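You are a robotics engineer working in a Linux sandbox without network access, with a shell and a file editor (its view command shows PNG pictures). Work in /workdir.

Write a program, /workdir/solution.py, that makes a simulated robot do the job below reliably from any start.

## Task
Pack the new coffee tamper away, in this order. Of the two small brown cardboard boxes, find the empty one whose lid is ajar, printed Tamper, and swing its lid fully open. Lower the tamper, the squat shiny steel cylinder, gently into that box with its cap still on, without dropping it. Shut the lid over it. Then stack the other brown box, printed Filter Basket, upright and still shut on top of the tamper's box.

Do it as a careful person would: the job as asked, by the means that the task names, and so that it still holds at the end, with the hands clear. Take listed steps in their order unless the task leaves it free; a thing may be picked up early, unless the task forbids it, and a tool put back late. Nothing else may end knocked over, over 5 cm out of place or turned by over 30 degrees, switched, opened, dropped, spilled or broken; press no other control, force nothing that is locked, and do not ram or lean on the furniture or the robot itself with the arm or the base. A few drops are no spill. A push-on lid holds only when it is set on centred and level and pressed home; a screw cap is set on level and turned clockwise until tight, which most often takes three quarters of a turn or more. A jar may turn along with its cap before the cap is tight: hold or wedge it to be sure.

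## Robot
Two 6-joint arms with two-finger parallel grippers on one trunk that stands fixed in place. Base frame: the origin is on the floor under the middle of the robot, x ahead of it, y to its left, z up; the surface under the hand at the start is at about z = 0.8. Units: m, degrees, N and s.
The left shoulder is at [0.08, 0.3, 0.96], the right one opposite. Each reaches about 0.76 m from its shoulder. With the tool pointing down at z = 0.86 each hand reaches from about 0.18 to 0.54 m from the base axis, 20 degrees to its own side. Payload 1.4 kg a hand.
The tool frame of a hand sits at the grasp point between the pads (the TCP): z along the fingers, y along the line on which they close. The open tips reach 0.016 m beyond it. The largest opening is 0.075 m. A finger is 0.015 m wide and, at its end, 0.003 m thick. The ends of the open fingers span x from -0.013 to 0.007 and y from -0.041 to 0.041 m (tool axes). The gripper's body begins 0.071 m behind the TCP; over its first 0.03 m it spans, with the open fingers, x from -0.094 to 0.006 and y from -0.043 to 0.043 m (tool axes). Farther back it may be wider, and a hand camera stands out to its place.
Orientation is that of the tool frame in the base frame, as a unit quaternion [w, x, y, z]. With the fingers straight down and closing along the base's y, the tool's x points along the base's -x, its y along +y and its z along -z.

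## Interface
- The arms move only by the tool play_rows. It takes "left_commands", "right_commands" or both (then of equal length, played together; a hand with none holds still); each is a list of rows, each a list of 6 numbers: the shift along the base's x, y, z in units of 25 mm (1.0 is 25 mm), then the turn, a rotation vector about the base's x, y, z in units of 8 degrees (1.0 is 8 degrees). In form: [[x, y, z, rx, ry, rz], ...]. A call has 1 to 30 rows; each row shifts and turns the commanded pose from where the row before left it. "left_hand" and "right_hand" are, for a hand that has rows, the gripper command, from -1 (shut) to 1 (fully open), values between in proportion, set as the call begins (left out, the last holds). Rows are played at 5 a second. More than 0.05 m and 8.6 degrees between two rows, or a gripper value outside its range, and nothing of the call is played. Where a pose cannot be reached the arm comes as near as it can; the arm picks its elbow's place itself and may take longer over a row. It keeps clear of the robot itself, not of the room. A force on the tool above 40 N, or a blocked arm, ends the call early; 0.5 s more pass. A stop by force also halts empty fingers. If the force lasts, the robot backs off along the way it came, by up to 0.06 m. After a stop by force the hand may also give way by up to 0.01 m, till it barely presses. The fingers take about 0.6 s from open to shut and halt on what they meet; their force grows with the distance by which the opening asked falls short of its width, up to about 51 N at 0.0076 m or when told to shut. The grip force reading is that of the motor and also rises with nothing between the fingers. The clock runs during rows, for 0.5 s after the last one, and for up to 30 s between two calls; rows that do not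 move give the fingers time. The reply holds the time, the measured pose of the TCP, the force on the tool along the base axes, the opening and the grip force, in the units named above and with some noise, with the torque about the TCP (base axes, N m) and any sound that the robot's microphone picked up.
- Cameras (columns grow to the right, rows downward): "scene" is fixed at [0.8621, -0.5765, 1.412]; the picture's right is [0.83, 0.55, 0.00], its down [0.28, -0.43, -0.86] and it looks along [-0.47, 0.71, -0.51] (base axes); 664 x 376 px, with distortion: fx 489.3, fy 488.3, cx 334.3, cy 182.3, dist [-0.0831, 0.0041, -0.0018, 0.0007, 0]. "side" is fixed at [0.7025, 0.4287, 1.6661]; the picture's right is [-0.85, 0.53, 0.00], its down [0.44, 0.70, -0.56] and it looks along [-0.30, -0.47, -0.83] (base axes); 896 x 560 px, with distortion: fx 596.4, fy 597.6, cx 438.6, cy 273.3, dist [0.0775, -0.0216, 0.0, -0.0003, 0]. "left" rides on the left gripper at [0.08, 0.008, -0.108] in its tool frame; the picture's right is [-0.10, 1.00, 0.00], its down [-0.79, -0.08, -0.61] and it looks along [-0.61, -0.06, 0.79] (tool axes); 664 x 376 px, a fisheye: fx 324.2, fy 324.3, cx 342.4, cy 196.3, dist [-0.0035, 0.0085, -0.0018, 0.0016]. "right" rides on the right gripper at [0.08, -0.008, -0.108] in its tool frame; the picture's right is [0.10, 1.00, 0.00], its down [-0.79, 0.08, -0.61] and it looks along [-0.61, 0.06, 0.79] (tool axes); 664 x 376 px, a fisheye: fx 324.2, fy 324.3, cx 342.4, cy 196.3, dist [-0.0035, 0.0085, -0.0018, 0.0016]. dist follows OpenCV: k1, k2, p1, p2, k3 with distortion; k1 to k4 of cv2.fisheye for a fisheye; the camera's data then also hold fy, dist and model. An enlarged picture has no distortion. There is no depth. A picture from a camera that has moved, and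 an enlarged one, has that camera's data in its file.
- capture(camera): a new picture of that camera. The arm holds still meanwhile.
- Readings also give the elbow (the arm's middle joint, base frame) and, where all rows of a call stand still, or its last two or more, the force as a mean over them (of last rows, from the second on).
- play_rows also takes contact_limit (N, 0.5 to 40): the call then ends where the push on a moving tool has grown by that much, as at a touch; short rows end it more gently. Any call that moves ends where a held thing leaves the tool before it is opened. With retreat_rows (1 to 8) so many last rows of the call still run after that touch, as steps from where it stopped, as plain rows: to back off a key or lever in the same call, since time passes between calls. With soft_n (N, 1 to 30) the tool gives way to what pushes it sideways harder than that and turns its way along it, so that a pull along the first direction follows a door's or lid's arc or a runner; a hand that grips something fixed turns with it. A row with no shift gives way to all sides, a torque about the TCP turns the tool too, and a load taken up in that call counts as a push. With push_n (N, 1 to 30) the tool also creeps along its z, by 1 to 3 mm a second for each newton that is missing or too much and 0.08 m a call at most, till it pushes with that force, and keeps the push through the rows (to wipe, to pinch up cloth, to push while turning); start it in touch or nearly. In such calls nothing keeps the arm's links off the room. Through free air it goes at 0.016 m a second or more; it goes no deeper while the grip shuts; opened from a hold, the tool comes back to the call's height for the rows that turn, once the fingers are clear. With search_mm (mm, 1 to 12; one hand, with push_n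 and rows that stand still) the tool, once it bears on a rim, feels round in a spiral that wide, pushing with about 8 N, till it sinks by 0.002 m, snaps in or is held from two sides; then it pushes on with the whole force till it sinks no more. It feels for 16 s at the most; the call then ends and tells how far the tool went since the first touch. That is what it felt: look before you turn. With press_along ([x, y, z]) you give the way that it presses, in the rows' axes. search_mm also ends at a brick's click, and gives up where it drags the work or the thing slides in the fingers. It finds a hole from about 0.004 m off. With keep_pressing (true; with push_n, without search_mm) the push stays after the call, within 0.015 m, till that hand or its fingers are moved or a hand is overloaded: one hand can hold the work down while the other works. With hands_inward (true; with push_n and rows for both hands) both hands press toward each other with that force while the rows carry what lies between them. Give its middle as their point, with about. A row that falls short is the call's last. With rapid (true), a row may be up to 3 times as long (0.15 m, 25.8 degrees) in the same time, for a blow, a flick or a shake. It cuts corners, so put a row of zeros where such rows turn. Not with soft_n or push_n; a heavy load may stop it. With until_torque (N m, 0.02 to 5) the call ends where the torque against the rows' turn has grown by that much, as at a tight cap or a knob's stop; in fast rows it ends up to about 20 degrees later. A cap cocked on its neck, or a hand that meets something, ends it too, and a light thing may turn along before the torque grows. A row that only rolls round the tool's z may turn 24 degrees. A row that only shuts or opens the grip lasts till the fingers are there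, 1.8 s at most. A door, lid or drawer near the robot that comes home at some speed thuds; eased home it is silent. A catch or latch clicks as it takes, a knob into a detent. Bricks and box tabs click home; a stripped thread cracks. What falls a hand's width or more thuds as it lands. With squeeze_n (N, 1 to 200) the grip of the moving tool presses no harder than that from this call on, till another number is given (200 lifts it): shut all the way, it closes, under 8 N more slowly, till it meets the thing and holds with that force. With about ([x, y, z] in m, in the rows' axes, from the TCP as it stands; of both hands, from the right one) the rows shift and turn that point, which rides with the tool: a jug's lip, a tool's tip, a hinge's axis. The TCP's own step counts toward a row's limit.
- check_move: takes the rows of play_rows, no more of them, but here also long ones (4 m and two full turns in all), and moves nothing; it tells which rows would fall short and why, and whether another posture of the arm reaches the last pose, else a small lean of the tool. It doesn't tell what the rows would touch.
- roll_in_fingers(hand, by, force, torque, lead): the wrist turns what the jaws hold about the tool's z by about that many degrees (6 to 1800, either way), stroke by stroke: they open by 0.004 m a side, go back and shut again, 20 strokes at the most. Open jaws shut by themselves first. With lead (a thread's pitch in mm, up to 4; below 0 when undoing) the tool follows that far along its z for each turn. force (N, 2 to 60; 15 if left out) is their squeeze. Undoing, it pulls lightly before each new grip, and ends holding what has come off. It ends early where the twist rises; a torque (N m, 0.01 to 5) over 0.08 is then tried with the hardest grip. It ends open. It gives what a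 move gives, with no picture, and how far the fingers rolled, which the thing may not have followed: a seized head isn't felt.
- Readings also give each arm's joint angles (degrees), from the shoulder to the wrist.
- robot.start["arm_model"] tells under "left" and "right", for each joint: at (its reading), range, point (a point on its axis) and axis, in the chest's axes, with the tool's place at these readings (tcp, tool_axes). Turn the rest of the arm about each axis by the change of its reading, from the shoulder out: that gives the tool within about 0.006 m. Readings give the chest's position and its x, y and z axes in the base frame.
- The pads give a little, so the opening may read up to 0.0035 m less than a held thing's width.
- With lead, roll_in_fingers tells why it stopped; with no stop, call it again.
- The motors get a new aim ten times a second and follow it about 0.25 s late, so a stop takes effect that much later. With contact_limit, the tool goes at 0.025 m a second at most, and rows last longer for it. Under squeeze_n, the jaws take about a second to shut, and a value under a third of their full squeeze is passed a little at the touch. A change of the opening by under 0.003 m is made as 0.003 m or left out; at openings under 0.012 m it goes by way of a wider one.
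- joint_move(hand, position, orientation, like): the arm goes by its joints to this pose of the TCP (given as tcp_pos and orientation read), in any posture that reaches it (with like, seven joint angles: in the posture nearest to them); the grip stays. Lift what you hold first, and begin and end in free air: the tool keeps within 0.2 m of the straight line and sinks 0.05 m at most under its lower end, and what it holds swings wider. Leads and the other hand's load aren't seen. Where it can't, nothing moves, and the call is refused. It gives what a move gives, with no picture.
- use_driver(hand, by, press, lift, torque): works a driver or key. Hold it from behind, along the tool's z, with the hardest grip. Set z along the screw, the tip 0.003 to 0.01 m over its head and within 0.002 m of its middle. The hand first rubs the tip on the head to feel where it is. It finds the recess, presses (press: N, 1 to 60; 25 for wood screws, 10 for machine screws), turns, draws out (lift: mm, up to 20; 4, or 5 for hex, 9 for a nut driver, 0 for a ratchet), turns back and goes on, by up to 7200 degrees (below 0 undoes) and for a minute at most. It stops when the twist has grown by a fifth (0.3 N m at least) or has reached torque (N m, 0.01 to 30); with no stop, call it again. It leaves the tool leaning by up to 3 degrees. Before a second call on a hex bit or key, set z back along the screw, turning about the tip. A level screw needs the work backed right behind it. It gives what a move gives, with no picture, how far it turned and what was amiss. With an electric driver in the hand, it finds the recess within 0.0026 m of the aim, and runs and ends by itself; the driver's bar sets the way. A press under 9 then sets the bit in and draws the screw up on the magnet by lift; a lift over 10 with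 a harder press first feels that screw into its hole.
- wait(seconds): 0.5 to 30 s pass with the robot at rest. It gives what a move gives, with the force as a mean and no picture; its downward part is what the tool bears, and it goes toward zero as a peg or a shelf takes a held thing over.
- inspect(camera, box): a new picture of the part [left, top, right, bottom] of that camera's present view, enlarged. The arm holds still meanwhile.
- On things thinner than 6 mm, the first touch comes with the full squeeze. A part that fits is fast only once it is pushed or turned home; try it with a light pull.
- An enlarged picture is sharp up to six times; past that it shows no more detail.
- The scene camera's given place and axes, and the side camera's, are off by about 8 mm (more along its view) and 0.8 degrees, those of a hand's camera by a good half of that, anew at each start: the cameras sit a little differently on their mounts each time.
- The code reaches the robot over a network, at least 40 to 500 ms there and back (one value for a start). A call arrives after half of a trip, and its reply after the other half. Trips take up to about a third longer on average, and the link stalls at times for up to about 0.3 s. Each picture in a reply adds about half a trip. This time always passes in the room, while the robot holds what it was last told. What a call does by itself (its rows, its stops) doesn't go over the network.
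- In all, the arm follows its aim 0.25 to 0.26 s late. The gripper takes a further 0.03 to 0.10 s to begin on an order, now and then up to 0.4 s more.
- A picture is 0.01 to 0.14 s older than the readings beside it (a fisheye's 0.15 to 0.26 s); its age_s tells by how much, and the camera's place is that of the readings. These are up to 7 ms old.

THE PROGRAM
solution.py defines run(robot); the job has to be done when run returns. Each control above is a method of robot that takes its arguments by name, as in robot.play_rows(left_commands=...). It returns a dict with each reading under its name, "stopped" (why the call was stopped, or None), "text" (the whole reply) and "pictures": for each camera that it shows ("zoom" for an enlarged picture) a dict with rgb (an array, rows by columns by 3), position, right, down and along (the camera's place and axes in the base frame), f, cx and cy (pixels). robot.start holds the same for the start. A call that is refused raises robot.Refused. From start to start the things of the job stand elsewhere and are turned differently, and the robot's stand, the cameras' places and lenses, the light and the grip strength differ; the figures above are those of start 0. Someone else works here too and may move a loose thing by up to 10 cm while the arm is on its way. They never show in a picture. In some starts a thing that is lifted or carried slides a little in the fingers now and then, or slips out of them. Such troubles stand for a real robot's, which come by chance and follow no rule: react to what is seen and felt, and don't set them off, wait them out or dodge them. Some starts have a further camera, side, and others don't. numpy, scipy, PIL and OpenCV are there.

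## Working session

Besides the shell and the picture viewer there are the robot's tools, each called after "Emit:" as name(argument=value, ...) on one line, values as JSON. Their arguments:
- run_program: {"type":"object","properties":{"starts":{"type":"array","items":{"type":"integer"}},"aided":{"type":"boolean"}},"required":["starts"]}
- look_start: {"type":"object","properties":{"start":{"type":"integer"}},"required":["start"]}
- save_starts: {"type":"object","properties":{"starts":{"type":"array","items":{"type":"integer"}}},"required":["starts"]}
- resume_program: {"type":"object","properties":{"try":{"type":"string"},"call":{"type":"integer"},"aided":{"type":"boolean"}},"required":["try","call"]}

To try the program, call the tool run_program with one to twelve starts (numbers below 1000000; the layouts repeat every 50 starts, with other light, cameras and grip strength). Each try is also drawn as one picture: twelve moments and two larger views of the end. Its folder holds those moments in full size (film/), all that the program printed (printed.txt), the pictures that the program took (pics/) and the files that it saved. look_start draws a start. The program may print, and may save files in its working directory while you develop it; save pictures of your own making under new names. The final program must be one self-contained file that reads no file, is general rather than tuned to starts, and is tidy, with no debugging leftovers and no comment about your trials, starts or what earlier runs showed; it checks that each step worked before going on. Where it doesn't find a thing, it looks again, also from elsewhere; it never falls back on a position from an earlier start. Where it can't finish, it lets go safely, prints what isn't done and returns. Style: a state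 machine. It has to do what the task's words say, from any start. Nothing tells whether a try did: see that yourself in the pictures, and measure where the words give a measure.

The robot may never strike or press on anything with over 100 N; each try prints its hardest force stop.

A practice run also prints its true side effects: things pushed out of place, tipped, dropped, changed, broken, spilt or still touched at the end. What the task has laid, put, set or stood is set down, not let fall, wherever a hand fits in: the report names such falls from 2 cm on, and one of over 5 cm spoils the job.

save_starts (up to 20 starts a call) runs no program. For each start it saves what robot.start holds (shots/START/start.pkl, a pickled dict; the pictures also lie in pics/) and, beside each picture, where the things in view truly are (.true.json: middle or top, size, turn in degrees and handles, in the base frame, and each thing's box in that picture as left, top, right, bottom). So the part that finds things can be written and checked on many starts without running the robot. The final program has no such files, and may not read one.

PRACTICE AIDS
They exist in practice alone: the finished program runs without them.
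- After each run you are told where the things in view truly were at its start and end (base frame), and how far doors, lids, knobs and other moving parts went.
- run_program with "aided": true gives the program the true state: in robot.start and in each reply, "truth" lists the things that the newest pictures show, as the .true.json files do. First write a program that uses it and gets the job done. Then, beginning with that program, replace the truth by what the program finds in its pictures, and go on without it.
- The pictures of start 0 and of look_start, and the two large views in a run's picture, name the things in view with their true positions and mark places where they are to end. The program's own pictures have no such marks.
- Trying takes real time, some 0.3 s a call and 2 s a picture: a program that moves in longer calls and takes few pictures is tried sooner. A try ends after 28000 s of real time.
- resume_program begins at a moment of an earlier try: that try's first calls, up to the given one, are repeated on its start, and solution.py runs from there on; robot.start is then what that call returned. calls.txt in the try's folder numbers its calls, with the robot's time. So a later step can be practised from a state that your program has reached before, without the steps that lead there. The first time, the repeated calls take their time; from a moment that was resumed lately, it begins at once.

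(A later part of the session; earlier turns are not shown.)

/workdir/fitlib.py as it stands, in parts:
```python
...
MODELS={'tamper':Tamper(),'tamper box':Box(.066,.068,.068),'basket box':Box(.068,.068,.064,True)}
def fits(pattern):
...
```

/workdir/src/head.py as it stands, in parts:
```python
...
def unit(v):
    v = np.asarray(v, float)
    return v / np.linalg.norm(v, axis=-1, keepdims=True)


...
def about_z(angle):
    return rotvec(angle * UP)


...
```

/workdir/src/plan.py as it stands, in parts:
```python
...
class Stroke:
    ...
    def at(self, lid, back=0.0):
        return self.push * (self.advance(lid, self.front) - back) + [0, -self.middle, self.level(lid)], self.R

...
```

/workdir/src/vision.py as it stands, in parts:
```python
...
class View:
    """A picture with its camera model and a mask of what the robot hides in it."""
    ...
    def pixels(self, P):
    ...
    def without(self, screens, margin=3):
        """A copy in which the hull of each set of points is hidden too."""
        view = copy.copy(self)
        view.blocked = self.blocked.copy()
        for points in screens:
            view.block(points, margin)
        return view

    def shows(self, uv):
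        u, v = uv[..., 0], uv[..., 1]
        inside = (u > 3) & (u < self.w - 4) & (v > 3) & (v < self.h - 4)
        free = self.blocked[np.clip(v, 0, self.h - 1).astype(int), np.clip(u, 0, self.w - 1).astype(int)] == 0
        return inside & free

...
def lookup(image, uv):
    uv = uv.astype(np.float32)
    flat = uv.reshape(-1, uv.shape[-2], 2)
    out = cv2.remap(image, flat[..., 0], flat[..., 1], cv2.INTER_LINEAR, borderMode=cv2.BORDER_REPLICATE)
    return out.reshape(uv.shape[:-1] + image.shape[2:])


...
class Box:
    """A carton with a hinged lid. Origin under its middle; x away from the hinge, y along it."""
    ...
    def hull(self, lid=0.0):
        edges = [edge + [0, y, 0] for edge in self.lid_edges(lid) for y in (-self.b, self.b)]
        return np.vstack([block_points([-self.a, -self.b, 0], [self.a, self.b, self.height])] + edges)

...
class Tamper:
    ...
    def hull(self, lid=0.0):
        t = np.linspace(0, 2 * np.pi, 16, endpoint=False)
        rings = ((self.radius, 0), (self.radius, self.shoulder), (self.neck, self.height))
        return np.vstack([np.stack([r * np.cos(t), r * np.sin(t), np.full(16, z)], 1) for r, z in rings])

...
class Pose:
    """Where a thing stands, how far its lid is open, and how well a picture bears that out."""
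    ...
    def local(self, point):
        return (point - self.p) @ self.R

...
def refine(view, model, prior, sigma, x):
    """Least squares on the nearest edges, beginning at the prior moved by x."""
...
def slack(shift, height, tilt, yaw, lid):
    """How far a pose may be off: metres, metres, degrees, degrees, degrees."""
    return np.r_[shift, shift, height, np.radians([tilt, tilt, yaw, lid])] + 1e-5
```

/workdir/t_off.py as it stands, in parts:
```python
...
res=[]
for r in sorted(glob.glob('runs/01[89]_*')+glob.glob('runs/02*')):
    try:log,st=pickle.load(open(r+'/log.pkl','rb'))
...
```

View /workdir/v/a.png

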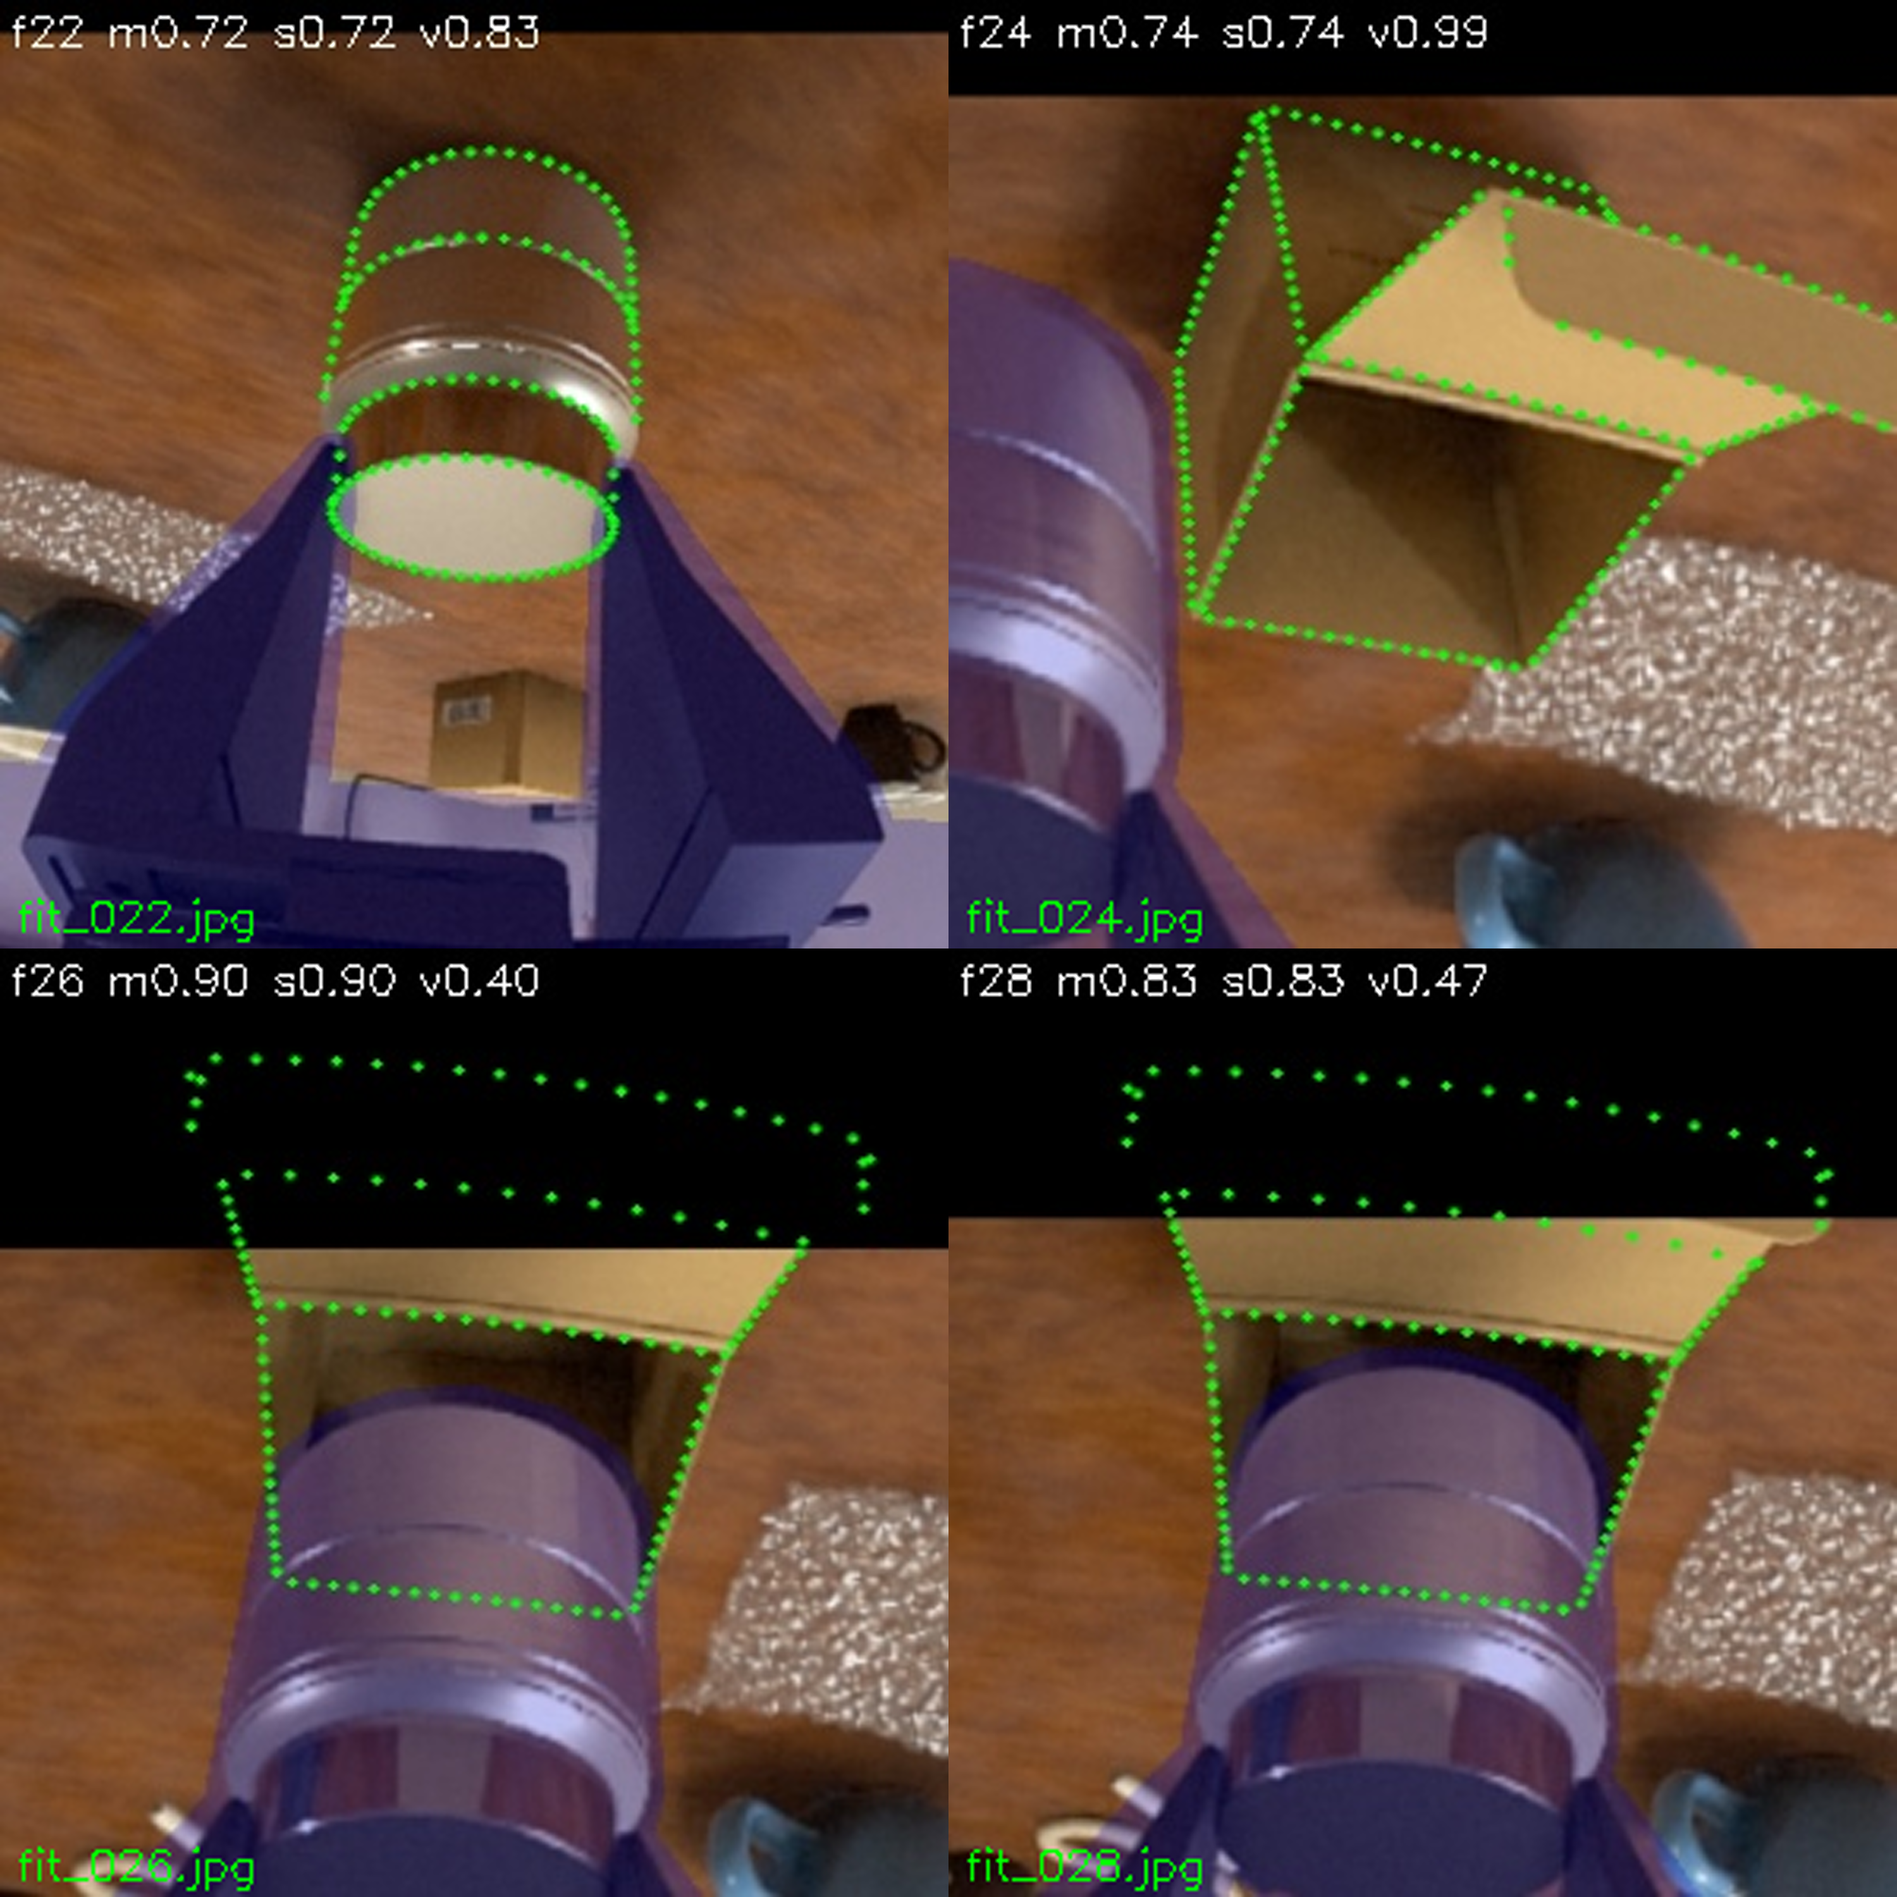

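```bash
cd /workdir; cat fitlib.py; cat src/dev.py | sed -n 1,89p; cat t_rel.py | head -50; ls runs | wc -l; du -sh runs
```

```text
import pickle,glob,sys,os,json
for f in('head','vision','arm'):exec(open(f'src/{f}.py').read())
MODELS={'tamper':Tamper(),'tamper box':Box(.066,.068,.068),'basket box':Box(.068,.068,.064,True)}
def fits(pattern):
    for r in sorted(glob.glob(pattern)):
        if not os.path.exists(r+'/fits.pkl'):continue
        log,st=pickle.load(open(r+'/log.pkl','rb'));F=pickle.load(open(r+'/fits.pkl','rb'))
        files=sorted(glob.glob(r+'/pics/*.png'))
        meta={}
        for f in files:
            j=json.load(open(f[:-4]+'.json'));meta.setdefault(tuple(np.round(j['position'],4))+(round(j['f'],1),),[]).append(f)
        for i,f in enumerate(F):
            name,k,s,pics=log[f['n']-1]
            if not pics:continue
            c,pic=list(pics.items())[-1] if name!='play_rows' else (None,None)
            if pic is None:continue
            fs=meta.get(tuple(np.round(pic['position'],4))+(round(pic['f'],1),))
            if not fs:continue
            fn=min(fs,key=lambda x:abs(int(os.path.basename(x)[:3])-f['n']))
            v=View(dict(pic,rgb=cv2.imread(fn)[:,:,::-1].copy()));v.p,v.R=f['cam']
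            if v.blocked.shape!=f['shape']:continue
            v.blocked=np.unpackbits(f['blocked'])[:np.prod(f['shape'])].reshape(f['shape'])
            p=Pose(f['p'],f['R'],f['lid']);p.merit=f['merit']
            yield r[5:],i,f,c,v,p


# ===== DEV
import pickle, io, contextlib, traceback, time
TN = {'tamper': 'coffee tamper'}
class Rec:
    def __init__(s, robot):
        s.r = robot; s.start = robot.start; s.Refused = robot.Refused; s.log = []; s.truth = {}; s.n = 0; s.npic = 0
        s.see(robot.start); s.state = {k: v for k, v in robot.start.items() if k != 'pictures'}
    def see(s, r):
        s.fresh = {t['name'] for t in r.get('truth', [])}
        for t in r.get('truth', []): s.truth[t['name']] = t
    def __getattr__(s, name):
        def f(**k):
            r = getattr(s.r, name)(**k); s.see(r); s.n += 1
            s.state.update({a: b for a, b in r.items() if a != 'pictures'})
            s.log.append((name, k, {a: b for a, b in s.state.items() if a != 'arm_model'}, {c: {a: b for a, b in p.items() if a != 'rgb'} for c, p in r['pictures'].items()}))
            if name == 'play_rows':
                h = 'left' if 'left_commands' in k else 'right'
                extra = [l[:170] for l in r['text'].split('\n') if not l.startswith(('left_', 'right_', 'chest', 't:', 'truth', 'stops so')) and 'joints allow' not in l and l.strip()]
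                a = JOB.arms[h == 'right']; lag = (a.target[0] - np.array(r[h + '_tcp_pos'])) * 1000
                print('    #%d t%.0f %s n%d' % (s.n, r['t'], h[0], len(k[h + '_commands'])), r[h + '_tcp_pos'], 'lag', lag.round(1), 'F', r[h + '_ft_force'], 'op', r[h + '_opening'], r[h + '_finger_force'], s.brief(), *(['!!', extra] if extra else []))
            return r
        return f
    def brief(s):
        T = s.truth
        if not T: return ''
        f = lambda n: '%s/%s' % ([round(x * 1000) for x in T[n]['centre']], T[n]['tilt']) if n in s.fresh else '-'
        return '| B%s L%s %s' % (f('tamper box'), T.get('tamper box lid', {}).get('now'), f('basket box' if JOB.packed else 'coffee tamper'))
    def pose(s, name):
        t = s.truth.get(TN.get(name, name))
        if not t or t['name'] not in s.fresh: return None
        if name == 'tamper': return Pose(np.array(t['centre']) - [0, 0, .040])
        return Pose(np.array(t['centre']) - [0, 0, t['size'][2] / 2], about_z(np.radians(t['yaw'] + 90)), np.radians(s.truth.get(name + ' lid', {}).get('now', 0)))
def overlay(v, m, p, size=300, rad=0.085, text=''):
    c = v.pixels(p.at([0, 0, 0.055])); r = rad * v.scale(p.at([0, 0, 0.055])); S = size / 2 / r
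    M = np.array([[S, 0, size / 2 - S * c[0]], [0, S, size / 2 - S * c[1]]])
    im = (255 * (v.rgb[:, :, ::-1] / 255.) ** 0.75).astype(np.uint8); im[v.blocked > 0] = im[v.blocked > 0] * 0.75 + np.array([50, 0, 0])
    im = cv2.warpAffine(im, M, (size, size), flags=cv2.INTER_LINEAR)
    P, T, k, vis = m.outline(p.local(v.p), p.lid)
    for u in v.pixels(p.at(P[vis])): cv2.circle(im, tuple((np.clip(u @ M[:, :2].T + M[:, 2], -999, 999) * 4).round().astype(int)), 4, (0, 255, 0), -1, cv2.LINE_AA, 2)
    cv2.putText(im, text + ' m%.2f s%.2f v%.2f' % (p.merit, p.support, p.seen), (3, 14), 0, 0.45, (255, 255, 255), 1)
    return im
SHOTS = []; FITS = []; DEPTH = [0]
def desc(p):
    return '%s yaw %.1f tilt %s lid %.1f m%.2f s%.2f l%.2f v%.2f' % ((p.p * 1000).round(1), np.degrees(p.yaw), np.degrees(p.R[:2, 2]).round(1), np.degrees(p.lid), p.merit, p.support, p.lid_support, p.seen)
def traced(fn):
    def g(view, model, *a):
        DEPTH[0] += 1; pose = fn(view, model, *a); DEPTH[0] -= 1
        if not DEPTH[0]:
            name = next(t.name for t in JOB.table.things if t.model is model); tp = REC.pose(name)
            err = ' ERR %s y%.1f l%.1f' % (((pose.upright().p - tp.p) * 1000).round(1), np.degrees(wrap(pose.yaw - tp.yaw, np.pi / 2)) * (name != 'tamper'), np.degrees(pose.lid - tp.lid)) if tp else ''
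            print('  f%d #%d %s %s' % (len(SHOTS), REC.n, fn.__name__[:3], name), desc(pose) + err)
            SHOTS.append(overlay(view, model, pose, text='f%d' % len(SHOTS)))
            FITS.append(dict(n=REC.n, name=name, fn=fn.__name__, p=pose.p, R=pose.R, lid=pose.lid, merit=pose.merit, cam=(view.p, view.R), blocked=np.packbits(view.blocked), shape=view.blocked.shape, truth=dict(REC.truth)))
        return pose
    return g
fit = traced(fit); recognise = traced(recognise)
def stated(name):
    fn = getattr(Job, name)
    def g(self):
        print('==', name.upper(), '#%d' % REC.n); return fn(self)
    setattr(Job, name, g)
for _s in State:
    if _s is not State.DONE: stated(_s.name.lower())
_mp = MovePlanner.plan
def _plan(self, *a):
    m = _mp(self, *a)
    print('  plan', m and (m.arm.side, round(np.degrees(m.way[1])), m.way[2], round(np.degrees(m.heading)), 'cost %.1f' % m.cost, m.place and m.place.p.round(3).tolist(), 'turn', round(np.degrees(m.turn)))); return m
MovePlanner.plan = _plan
_ps = plan_stroke
def plan_stroke(*a):
    k = _ps(*a)
    print('  plan', k and (k.arm.side, 'tilt %.0f' % np.degrees(np.arccos(-k.R[2, 2])), 'over %.0f' % np.degrees(k.overhang), k.opening)); return k
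_pn = plan_nudge
def plan_nudge(*a):
    k = _pn(*a)
    print('  plan nudge', k and (k.arm.side, 'tilt %.0f' % np.degrees(np.arccos(-k.start[1][2, 2])), 'turn %.0f' % np.degrees(k.turn))); return k
def run(robot):
    global REC, JOB
    REC = Rec(robot); t0 = time.process_time()
    with open('out.txt', 'w') as f, contextlib.redirect_stdout(f):
        try:
            JOB = Job(REC); JOB.run()
        except Exception: traceback.print_exc(file=f)
        print('cpu %.0f' % (time.process_time() - t0), 'mounts', [(a.mount * 1000).round(1).tolist() for a in JOB.arms])
    pickle.dump((REC.log, {k: v for k, v in robot.start.items() if k != 'pictures'}), open('log.pkl', 'wb'))
    pickle.dump(FITS, open('fits.pkl', 'wb'))
    for i, im in enumerate(SHOTS): cv2.imwrite('fit_%03d.jpg' % i, im)
from fitlib import *
import pickle,os
if not os.path.exists('v/rel.pkl'):
    D=[];tp=None
    for pat in ('runs/018*','runs/019*','runs/020*','runs/021*'):
      for r,i,f,c,v,p in fits(pat):
        T=f['truth']
        if f['name']=='tamper':tp=(r,f['n'],p)
        elif f['name']=='tamper box' and tp and tp[:2]==(r,f['n']) and v.fisheye and 'tamper cap' in T and T['tamper box']['tilt']==0 and T['tamper box lid']['now']>149:
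            d=np.array(T['tamper cap']['centre'])-T['tamper box']['centre']
            if abs(d[:2]).max()<0.02 and d[2]>0.04:
                D.append((r,i,v.rgb,{k:x for k,x in v.__dict__.items() if k in('p','R','f','c','k','h','w','fisheye','hand')},np.packbits(v.blocked),tp[2].__dict__,p.__dict__,d))
    pickle.dump(D,open('v/rel.pkl','wb'))
D=pickle.load(open('v/rel.pkl','rb'))
def load(d):
    v=View.__new__(View);v.__dict__.update(d[3],rgb=d[2],hand=None);v.blocked=np.unpackbits(d[4])[:v.h*v.w].reshape(v.h,v.w)
    return v,Pose(d[5]['p'],d[5]['R']),Pose(d[6]['p'],d[6]['R'],d[6]['lid'])
def rel(t,b,d):
    e=b.upright().R@(b.local(t.at([0,0,.013]))-[0,0,.034])-d
    return (e@b.upright().R)*1000
if __name__=='__main__':
    V=[load(d) for d in D];print(len(V))
    V=[(v.without([t.at(MODELS['tamper'].hull())]),t,b) for v,t,b in V]
    for v,t,b in V:v.features
    m=MODELS['tamper box']
    for rim in eval(sys.argv[1]):
        Box.RIM=np.array(rim).reshape(2,2).tolist();Box.RIM=(np.array(Box.RIM)/1000).tolist();E=[];S=[]
        for (v,t,b),d in zip(V,D):
            q=b
            for _ in range(2):q=refine(v,m,q,slack(.003,.003,1,1,1),np.zeros(7))
            E.append(rel(t,q,d[7]));S.append(q.support)
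        E=np.array(E);print(rim,'sup %.3f'%np.mean(S),'mean',E.mean(0).round(1),'sd',E.std(0).round(2),'max',abs(E).max(0).round(1))
86
2.9G	runs
```

```bash
cd /workdir; df -h . | tail -1; cat > t_hinge.py <<'E'
from fitlib import *
import pickle,os
if not os.path.exists('v/hinge.pkl'):
    D=[];tp=None
    for pat in ('runs/018*','runs/019*','runs/02*'):
      for r,i,f,c,v,p in fits(pat):
        T=f['truth']
        if f['name']=='tamper':tp=(r,f['n'],p)
        elif f['name']=='tamper box' and v.fisheye and 'tamper box' in T and T['tamper box']['tilt']==0 and T['tamper box lid']['now']>149 and p.merit>0.55:
            held=tp and tp[:2]==(r,f['n']) and 'tamper cap' in T and T['tamper cap']['centre'][2]>0.86
            if not held: continue
            d=np.array(T['tamper cap']['centre'])-T['tamper box']['centre']
            D.append((r,i,cv2.imencode('.png',v.rgb)[1],{k:x for k,x in v.__dict__.items() if k in('p','R','f','c','k','h','w','fisheye','hand')},np.packbits(v.blocked),tp[2].__dict__,p.__dict__,d,T['tamper box']['yaw']))
    pickle.dump(D,open('v/hinge.pkl','wb'))
D=pickle.load(open('v/hinge.pkl','rb'))
def load(d):
    v=View.__new__(View);v.__dict__.update(d[3],rgb=cv2.imdecode(d[2],1),hand=None);v.blocked=np.unpackbits(d[4])[:v.h*v.w].reshape(v.h,v.w)
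    return v,Pose(d[5]['p'],d[5]['R']),Pose(d[6]['p'],d[6]['R'],d[6]['lid'])
if __name__=='__main__':
    print(len(D));m=MODELS['tamper box']
    class NoHinge(Box):
        def outline(s,eye,lid):
            P,T,k,vis=Box.outline(s,eye,lid)
            return P,T,k,vis&~((abs(P[:,0]+s.a)<0.0015)&(abs(P[:,2]-s.height)<0.001))
    nh=NoHinge(.066,.068,.068);rows=[]
    for d in D:
        v,t,b=load(d)
        if np.linalg.norm(d[7][:2])<0.04: continue
        for _ in range(2):b=refine(v,nh,b,slack(.003,.003,1,1,1),np.zeros(7))
        if b.seen<0.75 or b.support<0.7: continue
        e=b.local(v.p)-[-m.a,0,m.height];ang=np.degrees(np.arctan2(e[2],e[0]))
        n=np.array([np.sin(np.radians(ang)),0,-np.cos(np.radians(ang))])
        s=np.arange(-60,61)*1e-4;y=np.linspace(-.02,.02,21)
        P=np.array([-m.a,0,m.height])+s[None,:,None]*n+y[:,None,None]*np.array([0,1,0])
        uv=v.pixels(b.at(P))
        if v.shows(uv).mean()<0.95: continue
        rows.append((ang,d[0],d[1],lookup(v.rgb,uv).mean(0)))
    rows.sort(key=lambda r:r[0]);ims=[]
    for a,r,i,pr in rows:
        im=np.repeat(np.repeat(pr[None,:,::-1],16,0),5,1);im=(255*(im/255)**.75).astype(np.uint8)
        im[:3,2::50]=(255,255,255);im[:6,301:304]=(0,0,255)
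        lab=np.zeros((16,200,3),np.uint8);cv2.putText(lab,'%.0f %s.%d'%(a,r,i),(2,12),0,.4,(255,255,255),1)
        ims.append(np.hstack([lab,im]))
    cv2.imwrite('v/a.png',np.vstack(ims));print(len(rows))
E
python t_hinge.py
```

```text
/dev/vda        252G  4.9G   77G   6% /
330
64
```

View /workdir/v/a.png

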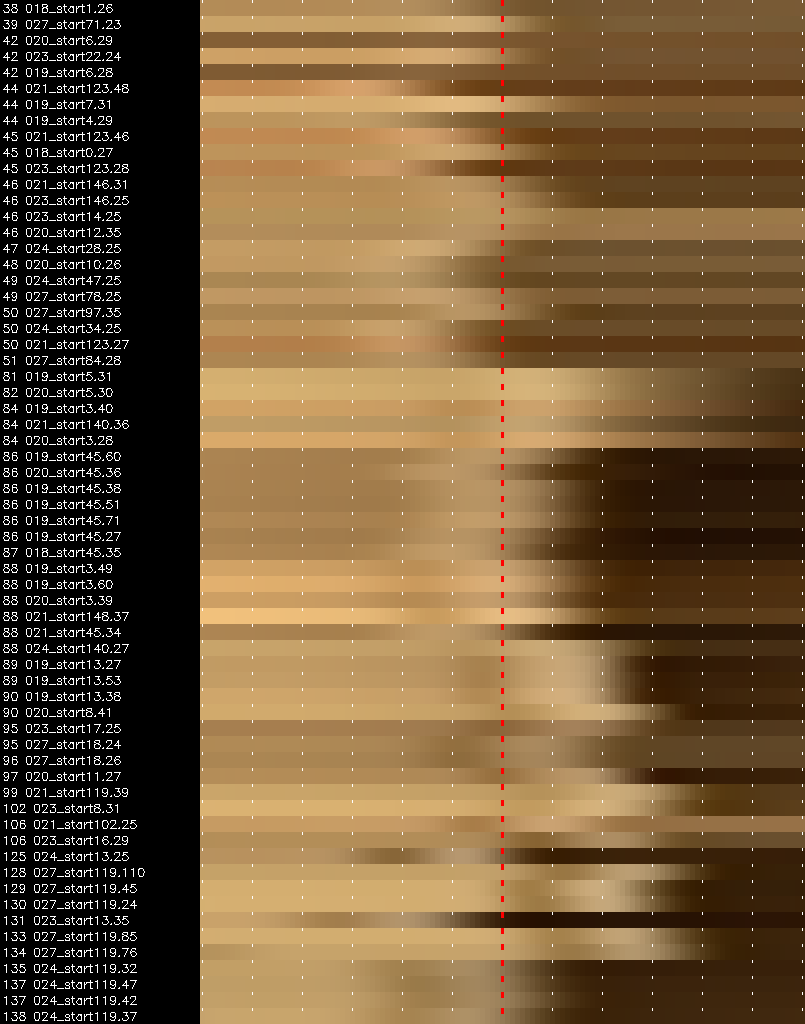

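```bash
cd /workdir; cat > t_h2.py <<'E'
from t_hinge import *
m=MODELS['tamper box']
def rel(t,b,d):
    R=about_z(np.radians(d[8]+90))
    return (b.local(t.at([0,0,.013]))-[0,0,.034]-d[7]@R)*1000
V=[]
for d in D:
    if abs(d[7][:2]).max()<0.02 and d[7][2]>0.04:
        v,t,b=load(d);v=v.without([t.at(MODELS['tamper'].hull())]);v.features;V.append((v,t,b,d))
if __name__=='__main__':
    G={}
    for v,t,b,d in V:
        e=b.local(v.p)-[0,0,m.height]
        G.setdefault(d[0],[]).append(np.r_[np.degrees(np.arctan2(e[1],e[0])),np.degrees(np.arcsin(unit(e)[2])),rel(t,b,d),b.seen,np.degrees(b.lid)])
    for r,x in sorted(G.items(),key=lambda k:abs(k[1][0][0])):
        x=np.array(x);print(r,len(x),'az %4.0f el %2.0f'%tuple(x[0,:2]),'err',x[:,2:5].mean(0).round(1),'sd',x[:,2:5].std(0).round(1),'v%.2f lid %.1f'%tuple(x[:,5:].mean(0)))
E
python t_h2.py
```

```text
020_start6 4 az   38 el 55 err [1.2 0.8 2.4] sd [0.4 0.6 0.2] v0.00 lid 149.0
019_start7 2 az  -38 el 54 err [ 2.4 -1.6  3.4] sd [0.2 0.4 0.4] v0.00 lid 150.9
019_start6 2 az   39 el 54 err [1.4 0.5 2.2] sd [0.3 0.6 0.2] v0.00 lid 148.5
027_start97 2 az   43 el 53 err [0.8 1.5 1.2] sd [0.3 0.6 0. ] v0.00 lid 150.8
024_start21 2 az   47 el 47 err [0.7 0.3 1.3] sd [0.2 0.  0.4] v0.00 lid 150.6
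021_start123 14 az   47 el 52 err [0.9 1.8 3.1] sd [0.5 0.4 0.4] v0.00 lid 146.6
021_start146 14 az   47 el 53 err [1.3 1.3 2.5] sd [0.4 0.5 0.4] v0.00 lid 153.3
019_start4 3 az   48 el 54 err [ 0.8  0.2 -0.7] sd [0.2 0.4 0.3] v0.00 lid 150.1
023_start146 2 az   48 el 52 err [1.3 0.7 1.7] sd [0.  0.4 0.1] v0.00 lid 148.0
024_start28 2 az   48 el 53 err [1.3 1.2 2. ] sd [0.1 0.2 0. ] v0.00 lid 149.3
018_start1 3 az   48 el 47 err [ 1.3 -0.8  1. ] sd [0.5 0.5 0.3] v0.00 lid 155.5
018_start0 2 az  -48 el 55 err [ 0.7 -0.8  1. ] sd [0.4 0.2 0.2] v0.00 lid 150.1
027_start78 4 az   48 el 55 err [1.7 1.2 2. ] sd [0.2 0.2 0.5] v0.00 lid 149.2
020_start10 4 az   49 el 53 err [ 0.9 -0.   2.1] sd [0.2 0.1 0.1] v0.00 lid 156.9
020_start12 2 az   49 el 52 err [-0.2  0.5  1. ] sd [0.2 0.  0.7] v0.00 lid 149.8
023_start22 4 az   50 el 51 err [1.7 1.4 3.1] sd [0.2 0.2 0.3] v0.00 lid 148.7
027_start71 2 az   50 el 45 err [1.3 0.8 0.9] sd [0.1 0.1 0. ] v0.00 lid 149.6
023_start14 2 az   50 el 56 err [ 0.9 -0.5  0.2] sd [0.1 0.3 0.2] v0.00 lid 150.8
024_start22 4 az   50 el 53 err [1.5 1.4 2.7] sd [0.3 0.3 0.2] v0.00 lid 148.9
023_start123 3 az   52 el 55 err [1.  1.1 3. ] sd [0.4 0.3 0.2] v0.00 lid 147.9
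024_start34 5 az   52 el 54 err [1.2 1.4 3.1] sd [0.4 0.4 0.3] v0.00 lid 146.6
027_start84 3 az   52 el 55 err [0.9 1.  2.6] sd [0.1 0.2 1.1] v0.00 lid 147.6
024_start47 3 az   53 el 54 err [0.7 1.6 3.3] sd [0.3 0.2 0.6] v0.00 lid 147.5
020_start3 5 az -128 el 53 err [-0.1 -0.5 -0.1] sd [0.4 0.6 0.4] v0.00 lid 151.0
019_start3 9 az -129 el 53 err [ 0.1 -0.3 -0.1] sd [0.6 0.6 0.4] v0.00 lid 151.3
020_start8 5 az -129 el 51 err [-3.1 -2.3  4.8] sd [2.  1.4 2.8] v0.00 lid 151.8
021_start140 3 az -130 el 54 err [-0.1 -0.4  0.1] sd [0.1 0.5 0.5] v0.00 lid 152.2
019_start13 10 az -131 el 53 err [-0.1 -0.2  0.2] sd [0.5 0.8 0.5] v0.00 lid 152.3
020_start45 2 az -131 el 54 err [-0.2 -0.3  0.3] sd [0.1 0.2 0.1] v0.00 lid 151.3
018_start2 2 az  131 el 41 err [-0.9  0.9 -0.1] sd [0.1 0.2 0.1] v0.00 lid 151.6
021_start102 3 az  131 el 38 err [-0.6  1.1  0.6] sd [0.3 0.1 0.2] v0.00 lid 152.9
021_start45 2 az -132 el 54 err [ 0.1 -0.9 -0.2] sd [0.5 0.1 0.1] v0.00 lid 151.0
018_start45 2 az -132 el 54 err [-0.5 -0.1 -0.1] sd [0.2 0.1 0.5] v0.00 lid 151.4
019_start5 3 az -133 el 54 err [-0.9  0.6  0.5] sd [0.4 0.1 0.1] v0.00 lid 152.3
020_start11 5 az -133 el 47 err [-0.  -0.3 -0.1] sd [0.1 0.3 0.4] v0.00 lid 151.5
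019_start45 14 az -133 el 53 err [-0.2 -0.2 -0.5] sd [0.5 0.4 0.5] v0.00 lid 151.1
023_start8 5 az -133 el 50 err [-1.5 -0.8  1.1] sd [0.3 0.3 0.4] v0.00 lid 152.9
021_start11 3 az -134 el 46 err [-0.9 -0.6  1. ] sd [0.9 0.4 0.1] v0.00 lid 154.7
020_start5 2 az -134 el 55 err [-0.  -0.8  0.5] sd [0.6 0.2 0.3] v0.00 lid 151.5
024_start140 3 az -134 el 53 err [-0.2 -0.8  0.5] sd [0.3 0.2 0.1] v0.00 lid 152.0
021_start8 6 az -135 el 54 err [-3.7 -2.6  5.6] sd [2.2 0.9 2.9] v0.00 lid 152.1
027_start20 3 az  137 el 54 err [-0.5  0.7  0.9] sd [0.6 0.2 0.8] v0.00 lid 151.2
023_start15 6 az  138 el 56 err [ 1.5  0.5 -1.4] sd [0.5 0.4 0.3] v0.00 lid 147.6
024_start13 4 az -138 el 56 err [-1.7 -1.4  3. ] sd [2.2 1.  3.5] v0.00 lid 152.3
021_start148 2 az  138 el 53 err [-0.8  1.3 -0.2] sd [0.2 0.  0.4] v0.00 lid 152.7
021_start119 3 az -138 el 41 err [-1.5  0.9 -1.3] sd [0.1 0.2 0.3] v0.00 lid 155.9
027_start18 4 az  138 el 57 err [1.1 1.2 0.3] sd [0.5 0.3 0.7] v0.00 lid 149.8
021_start137 3 az  139 el 38 err [-2.3  1.2  0.2] sd [0.4 0.3 0.2] v0.00 lid 156.4
023_start17 2 az  140 el 56 err [ 0.7  0.9 -0.7] sd [0.1 0.3 0.1] v0.00 lid 151.6
020_start9 3 az  141 el 55 err [-0.   1.9  1.4] sd [0.2 0.4 0.2] v0.00 lid 150.4
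021_start149 4 az -141 el 39 err [-0.4 -0.2  0.3] sd [0.4 0.1 0.3] v0.00 lid 153.0
023_start16 2 az  141 el 46 err [-0.4  0.6  0.5] sd [0.4 0.1 0. ] v0.00 lid 151.6
027_start119 42 az -178 el 45 err [-6.4  0.5  3.5] sd [0.5 0.3 0.5] v0.00 lid 152.3
```

```bash
cd /workdir; sed -n 1,275p src/plan.py
```

```text
# ---------------------------------------------------------------- what stands on the table

CRUISE = 0.125      # how high above the table a hand travels: clear also of what the cameras can't make out


class Thing:
    """A thing of the job: its model, how it is held and carried, and where it was last seen."""

    def __init__(self, name, model, width=0.0, force=0.0, weight=0.0, holds=(), leeway=0.004, cruise=CRUISE):
        self.name, self.model, self.leeway, self.cruise, self.pose = name, model, leeway, cruise, None
        self.width, self.force, self.weight, self.holds = width, force, weight, holds


class Table:
    """The things of the job, and how high everything else on the table may be."""

    SPACE = GRID + np.arange(0, 0.111, 0.01)[:, None, None, None] * UP

    def __init__(self, things):
        self.things = things
        self.forget()

    def forget(self):
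        self.empty, self.taken = np.zeros((2,) + self.SPACE.shape[:3], bool)
        self.clutter = np.zeros(GRID.shape[:2])

    def carve(self, view, within=2.0):
        """Space is empty where a camera sees bare table through it; what stays taken may be filled."""
        bare = cv2.morphologyEx(view.bare.astype(np.uint8), cv2.MORPH_CLOSE, disc(1))
        bare, shown = view.sample(cv2.erode(bare, disc(2)) > 0, self.SPACE)
        shown &= np.linalg.norm(GRID - view.p, axis=-1) < within
        self.empty |= shown & bare
        known = [thing for thing in self.things if thing.pose]
        for thing in known:
            view = view.without([thing.pose.at(thing.model.hull(thing.pose.lid))], round(0.02 * view.scale(thing.pose.p)))
        self.taken |= shown & ~bare & view.sample(view.bare, self.SPACE)[1]
        self.clutter = 0.01 * np.cumprod(self.taken & ~self.empty, 0).sum(0)
        for thing in known:
            self.clutter[np.linalg.norm((GRID - thing.pose.p)[..., :2], axis=-1) < 0.055] = 0
        front_edge = np.argmax(self.empty[0].sum(1) > 2 * (self.clutter > 0).sum(1) + 10)
        self.clutter[:front_edge + 4] = 0

    def sight(self, view, thing, prior, sigma):
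        """Fits a thing in a view, leaving out what other things hide of it."""
        def depth(points):
            return np.linalg.norm(points.mean(0) - view.p)
        screens = [other.pose.at(points) for other in self.things if other.pose and other is not thing
                   for points in other.model.screens(other.pose.lid)]
        middle = prior.at([[0, 0, thing.model.height / 2]])
        return fit(view.without([s for s in screens if depth(s) < depth(middle) - 0.005]), thing.model, prior, sigma)

    def gaps(self, points, room, skip=()):
        """The least spare room of the points (..., n, 3) to the table top and the things on it."""
        flat = points.reshape(-1, 3)
        distances = [thing.model.distance(thing.pose.local(flat), thing.pose.lid) for thing in self.things
                     if thing.pose and thing not in skip]
        return (np.min(distances + [flat[:, 2] - TABLE_Z], 0).reshape(points.shape[:-1]) - room).min(-1)

    @staticmethod
    def crowding(heights, points, room):
        """How deep the points (..., n, 3) reach under these heights over GRID."""
        cell = ((points - GRID[0, 0])[..., :2] / CELL).round().astype(int)
        i, j = (np.clip(cell[..., k], 0, heights.shape[k] - 1) for k in (0, 1))
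        return np.maximum(heights[i, j] - (points[..., 2] - room - TABLE_Z), 0).max(-1)

    def free_places(self):
        """Places of bare table with room around them, and the radius of that room."""
        free = self.empty[0].astype(np.uint8)
        for thing in self.things:
            if thing.pose:
                cells = (thing.pose.at(thing.model.hull(thing.pose.lid)) - GRID[0, 0])[:, [1, 0]] / CELL
                cv2.fillConvexPoly(free, cv2.convexHull(cells.round().astype(np.int32)), 0)
        room = cv2.distanceTransform(np.pad(free, 1), cv2.DIST_L2, 5)[1:-1, 1:-1] * CELL
        coarse = np.s_[::8, ::8]
        wanted = (room[coarse] > 0.055) & WORK_AREA[coarse]
        return GRID[coarse][wanted], room[coarse][wanted]

    def cost(self, arm, poses, opening, near):
        """How awkward these tool poses are; infinite if one is out of reach or collides.
        near pairs the things that the hand may come close to with their poses, or with None if it may touch them."""
        solved = [arm.kin.inverse(*pose) for pose in poses]
        reach = min(room for _, room in solved)
        if reach < 0.02:
            return np.inf
        shapes = [arm.shape(pose, opening) for pose in poses]
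        points, room = np.array([points for points, _ in shapes]), shapes[0][1]
        for thing, pose in near:
            if pose and (thing.model.distance(pose.local(points.reshape(-1, 3)), pose.lid) < np.tile(room, len(poses))).any():
                return np.inf
        gap = self.gaps(points, room, [thing for thing, _ in near]).min()
        if gap < 0:
            return np.inf
        swing, roll = abs(solved[0][0] - arm.kin.rest)[4:]
        return ((0.1 / reach) ** 2 + (max(0.025 - gap, 0) / 0.012) ** 2 + 0.3 * swing ** 2 + 0.1 * roll ** 2
                + self.crowding(self.clutter, points, room).max() / 0.02)

    def route(self, arm, goal, load=None):
        """Poses to the goal that pass over what stands between; load is (thing, points in the tool's frame)."""
        speed = 0.1 if load else 0.15
        path = arm.swing(goal, speed)
        lifts, needed = np.arange(0, 0.2, 0.01), []
        widened = cv2.dilate(self.clutter, disc(7))
        cruise = load[0].cruise if load else CRUISE
        for p, R in path:
            away = min(np.linalg.norm((p - end[0])[:2]) for end in (path[0], goal))
            heights = (widened if away > 0.04 else self.clutter) + 0.025
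            points, room = arm.shape((p, R), MAX_OPENING)
            if load:
                points, room = np.vstack([points, p + load[1] @ R.T]), np.r_[room, np.zeros(len(load[1]))]
            points = points + lifts[:, None, None] * UP
            clear = (self.gaps(points, room, load[:1] if load else ()) > 0.026) & (self.crowding(heights, points, room) == 0)
            clear &= points[..., 2].min(-1) > TABLE_Z + min(cruise, 2.5 * (away - 0.02))
            needed.append(lifts[np.argmax(clear) if clear[-1] else -1])
        along = np.arange(len(path)) * 0.2 * speed
        lifts = (np.array(needed) - 0.7 * np.maximum(abs(along - along[:, None]) - 0.03, 0)).max(1)
        path = [raised(pose, lift) for pose, lift in zip(path, lifts)]
        return straight(arm.pose, path[0], 0.6 * speed) + path[1:] + straight(path[-1], goal, 0.6 * speed)


# ---------------------------------------------------------------- planning a move of a thing

FAR, NEAR = 0.088, 0.035       # how far the hand stands back for its first and its second look
RELEASE = 0.0025               # how far the fingers open inside the box
TILTS = np.radians(np.r_[-18:40:6, 40:62:3, 63:73:2])


def grasp(heading, tilt, hold):
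    """The tool's pose in a thing's frame; hold is the fingertips' (height, shift along the heading)."""
    R = pointing(heading, tilt)
    ahead = hold[1] + 0.009 * math.sin(tilt)
    tip = np.array([ahead * math.cos(heading), ahead * math.sin(heading), hold[0] + 0.0066 * abs(math.sin(tilt))])
    return tip - R @ TIP, R


class Move:
    """A way to hold a thing (arm, tilt, hold) and the heading of the grasp; then how far the thing is to be turned
    against its seat, which is a free place on the table, or None for the tamper's box."""

    def __init__(self, cost, way, heading, turn, place):
        self.cost, self.way, self.heading, self.turn, self.place = cost, way, heading, turn, place
        self.arm, self.opening = way[0], MAX_OPENING

    def entry(self, lid):
        return grasp(self.heading, *self.way[1:])

    def hover(self, model, lid):
        """Just above the thing: from here a finger that misses lands on its top and doesn't push it away."""
        return raised(self.entry(lid), model.height + 0.007 - self.way[2][0])


class MovePlanner:
    """Finds how to bring a thing into or onto the box, if need be by way of a free place nearer by."""

    def __init__(self, table, arms, thing, box):
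        self.table, self.arms, self.thing, self.box = table, arms, thing, box
        self.into = isinstance(thing.model, Tamper)
        self.ways = [(arm, tilt, hold) for arm in arms for tilt in TILTS for hold in thing.holds]

    def best_heading(self, way, pose, headings, lift, opening, near=()):
        """The least cost and its heading; headings maps each to a cost of its own."""
        arm, tilt, hold = way
        results = []
        for heading, extra in headings.items():
            tool = pose.tool(grasp(heading, tilt, hold))
            poses = [tool, raised(tool, lift), drawn_back(tool, FAR)]
            results.append((extra + self.table.cost(arm, poses, opening, [(self.thing, pose), *near]), heading))
        return min(results, default=(np.inf, 0.0))

    def on_table(self, way, pose):
        if self.into:
            headings = way[0].heading_to(pose.p) - pose.yaw + np.radians([0, -12, 12, -24, 24])
        else:
            headings = np.radians([0, 90, 180, 270])
        return self.best_heading(way, pose, dict.fromkeys(headings, way[2][2]), 0.035, MAX_OPENING)

    def at_box(self, way):
        _, tilt, hold = way
        box, model = self.box.pose.standing(), self.box.model
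        pose = Pose(box.at(model.seat(self.into)), box.R)
        if not self.into:
            headings = dict.fromkeys(np.radians([0, 90, 180, 270]), 0.0)
            return self.best_heading(way, pose, headings, 0.03, MAX_OPENING, [(self.box, box)])
        if hold[0] < Tamper.shoulder or tilt > np.radians(45):
            return np.inf, 0.0
        room = {heading: self.finger_room(grasp(heading, tilt, hold)) for heading in np.radians(range(0, 360, 45))}
        headings = {heading: (max(0.002 - spare, 0) / 0.0012) ** 2 + ((tilt - 0.25) / 0.35) ** 2
                    for heading, spare in room.items() if spare > 0}
        return self.best_heading(way, pose, headings, 0.08, self.thing.width, [(self.box, box)])

    def finger_room(self, tool):
        """The room between the box's walls and the fingers as they let go of the tamper in it."""
        model, heights = self.box.model, np.arange(0.016, -0.012, -0.001)
        fingers = np.vstack([finger_points(self.thing.width + RELEASE, side, heights) for side in (1, -1)])
        x, y, z = (model.seat(True) + tool[0] + fingers @ tool[1].T).T
        return np.minimum(model.a - abs(x), model.b - abs(y))[z < model.height].min() - model.WALL

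    def plan(self, begun=None, direct=True):
        """The best move, or None; begun is a move whose grasp is already made."""
        start = self.thing.pose.standing()
        picks = {begun.way: (0.0, begun.heading)} if begun else {way: self.on_table(way, start) for way in self.ways}
        ends = {way: self.at_box(way) for way in self.ways}
        moves = [self.move(way, picks[way], ends[way], None) for way in picks if direct]
        first, second = (sorted(costs, key=lambda way: costs[way][0])[:4] for costs in (picks, ends))
        if np.isfinite(picks[first[0]][0] + ends[second[0]][0]):
            moves += self.by_way_of_table(first, second, picks, ends)
        return min((move for move in moves if move), key=lambda move: move.cost, default=None)

    @staticmethod
    def move(way, pick, end, place, extra=0.0):
        cost = pick[0] + end[0] + extra + 0.3 * way[0].resting
        if np.isfinite(cost):
            return Move(cost, way, pick[1], end[1] - pick[1], place)

    def by_way_of_table(self, first, second, picks, ends):
        """Moves to a free place from which the thing can be taken anew and brought to the box."""
        spots, rooms = self.table.free_places()
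        detour = np.linalg.norm(spots - self.thing.pose.p, axis=1) + np.linalg.norm(spots - self.box.pose.p, axis=1)
        extra = 1.0 + detour + np.maximum(0.1 - rooms, 0) / 0.04
        stretch = np.maximum(first[0][0].distance_to(spots), second[0][0].distance_to(spots))
        for i in np.argsort(extra + 20 * np.maximum(stretch - 0.48, 0))[:8]:
            for yaw in np.radians([0] if self.into else [0, 30, 60]):
                place = Pose(spots[i], about_z(yaw))
                onward = min(self.on_table(way, place)[0] + ends[way][0] for way in second)
                for way in first:
                    yield self.move(way, picks[way], self.on_table(way, place), place, extra[i] + onward - way[2][2])


# ---------------------------------------------------------------- planning a push that turns a far box

SKEW_LEFT = np.radians(14)      # turning a box further than this pushes it off more than it gains


def skew(arm, pose):
    """How far a box's nearest face is turned away from facing the arm."""
    return wrap(pose.yaw - arm.heading_to(pose.p), np.pi / 2)


class Nudge:
    """Tool poses, in a box's frame, of a push near its nearest corner that turns a face toward the arm."""

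    opening = 0.0

    def __init__(self, arm, thing, tilt):
        heading, off = arm.heading_to(thing.pose.p) - thing.pose.yaw, skew(arm, thing.pose)
        side = np.sign(off)
        self.arm, self.turn = arm, side * SKEW_LEFT - off
        touch = about_z(heading + off) @ [-thing.model.a - 0.004, side * (thing.model.b - 0.009), 0.026]
        way = about_z(heading + off + self.turn / 2 + 0.45 * side)[:, 0]
        R = pointing(heading, tilt)
        self.start, self.end = ((touch + by * way - R @ TIP, R) for by in (-0.008, 0.09 * abs(self.turn)))

    def entry(self, lid):
        return self.start

    def hover(self, model, lid):
        return drawn_back(self.start, NEAR)


def plan_nudge(table, arms, thing):
    """The easiest push for the nearer arm, or None."""
    arm, box = min(arms, key=lambda arm: arm.distance_to(thing.pose.p)), thing.pose.standing()

    def cost(nudge):
        poses = [drawn_back(nudge.start, FAR), nudge.start]
        return max(table.cost(arm, [box.tool(pose) for pose in poses], 0.0, [(thing, box)]),
                   table.cost(arm, [box.tool(nudge.end)], 0.0, [(thing, None)]))

    if abs(skew(arm, box)) < SKEW_LEFT + 0.1:
        return None
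    nudge = min((Nudge(arm, thing, tilt) for tilt in np.radians(range(44, 64, 2))), key=cost)
    return nudge if np.isfinite(cost(nudge)) else None
```

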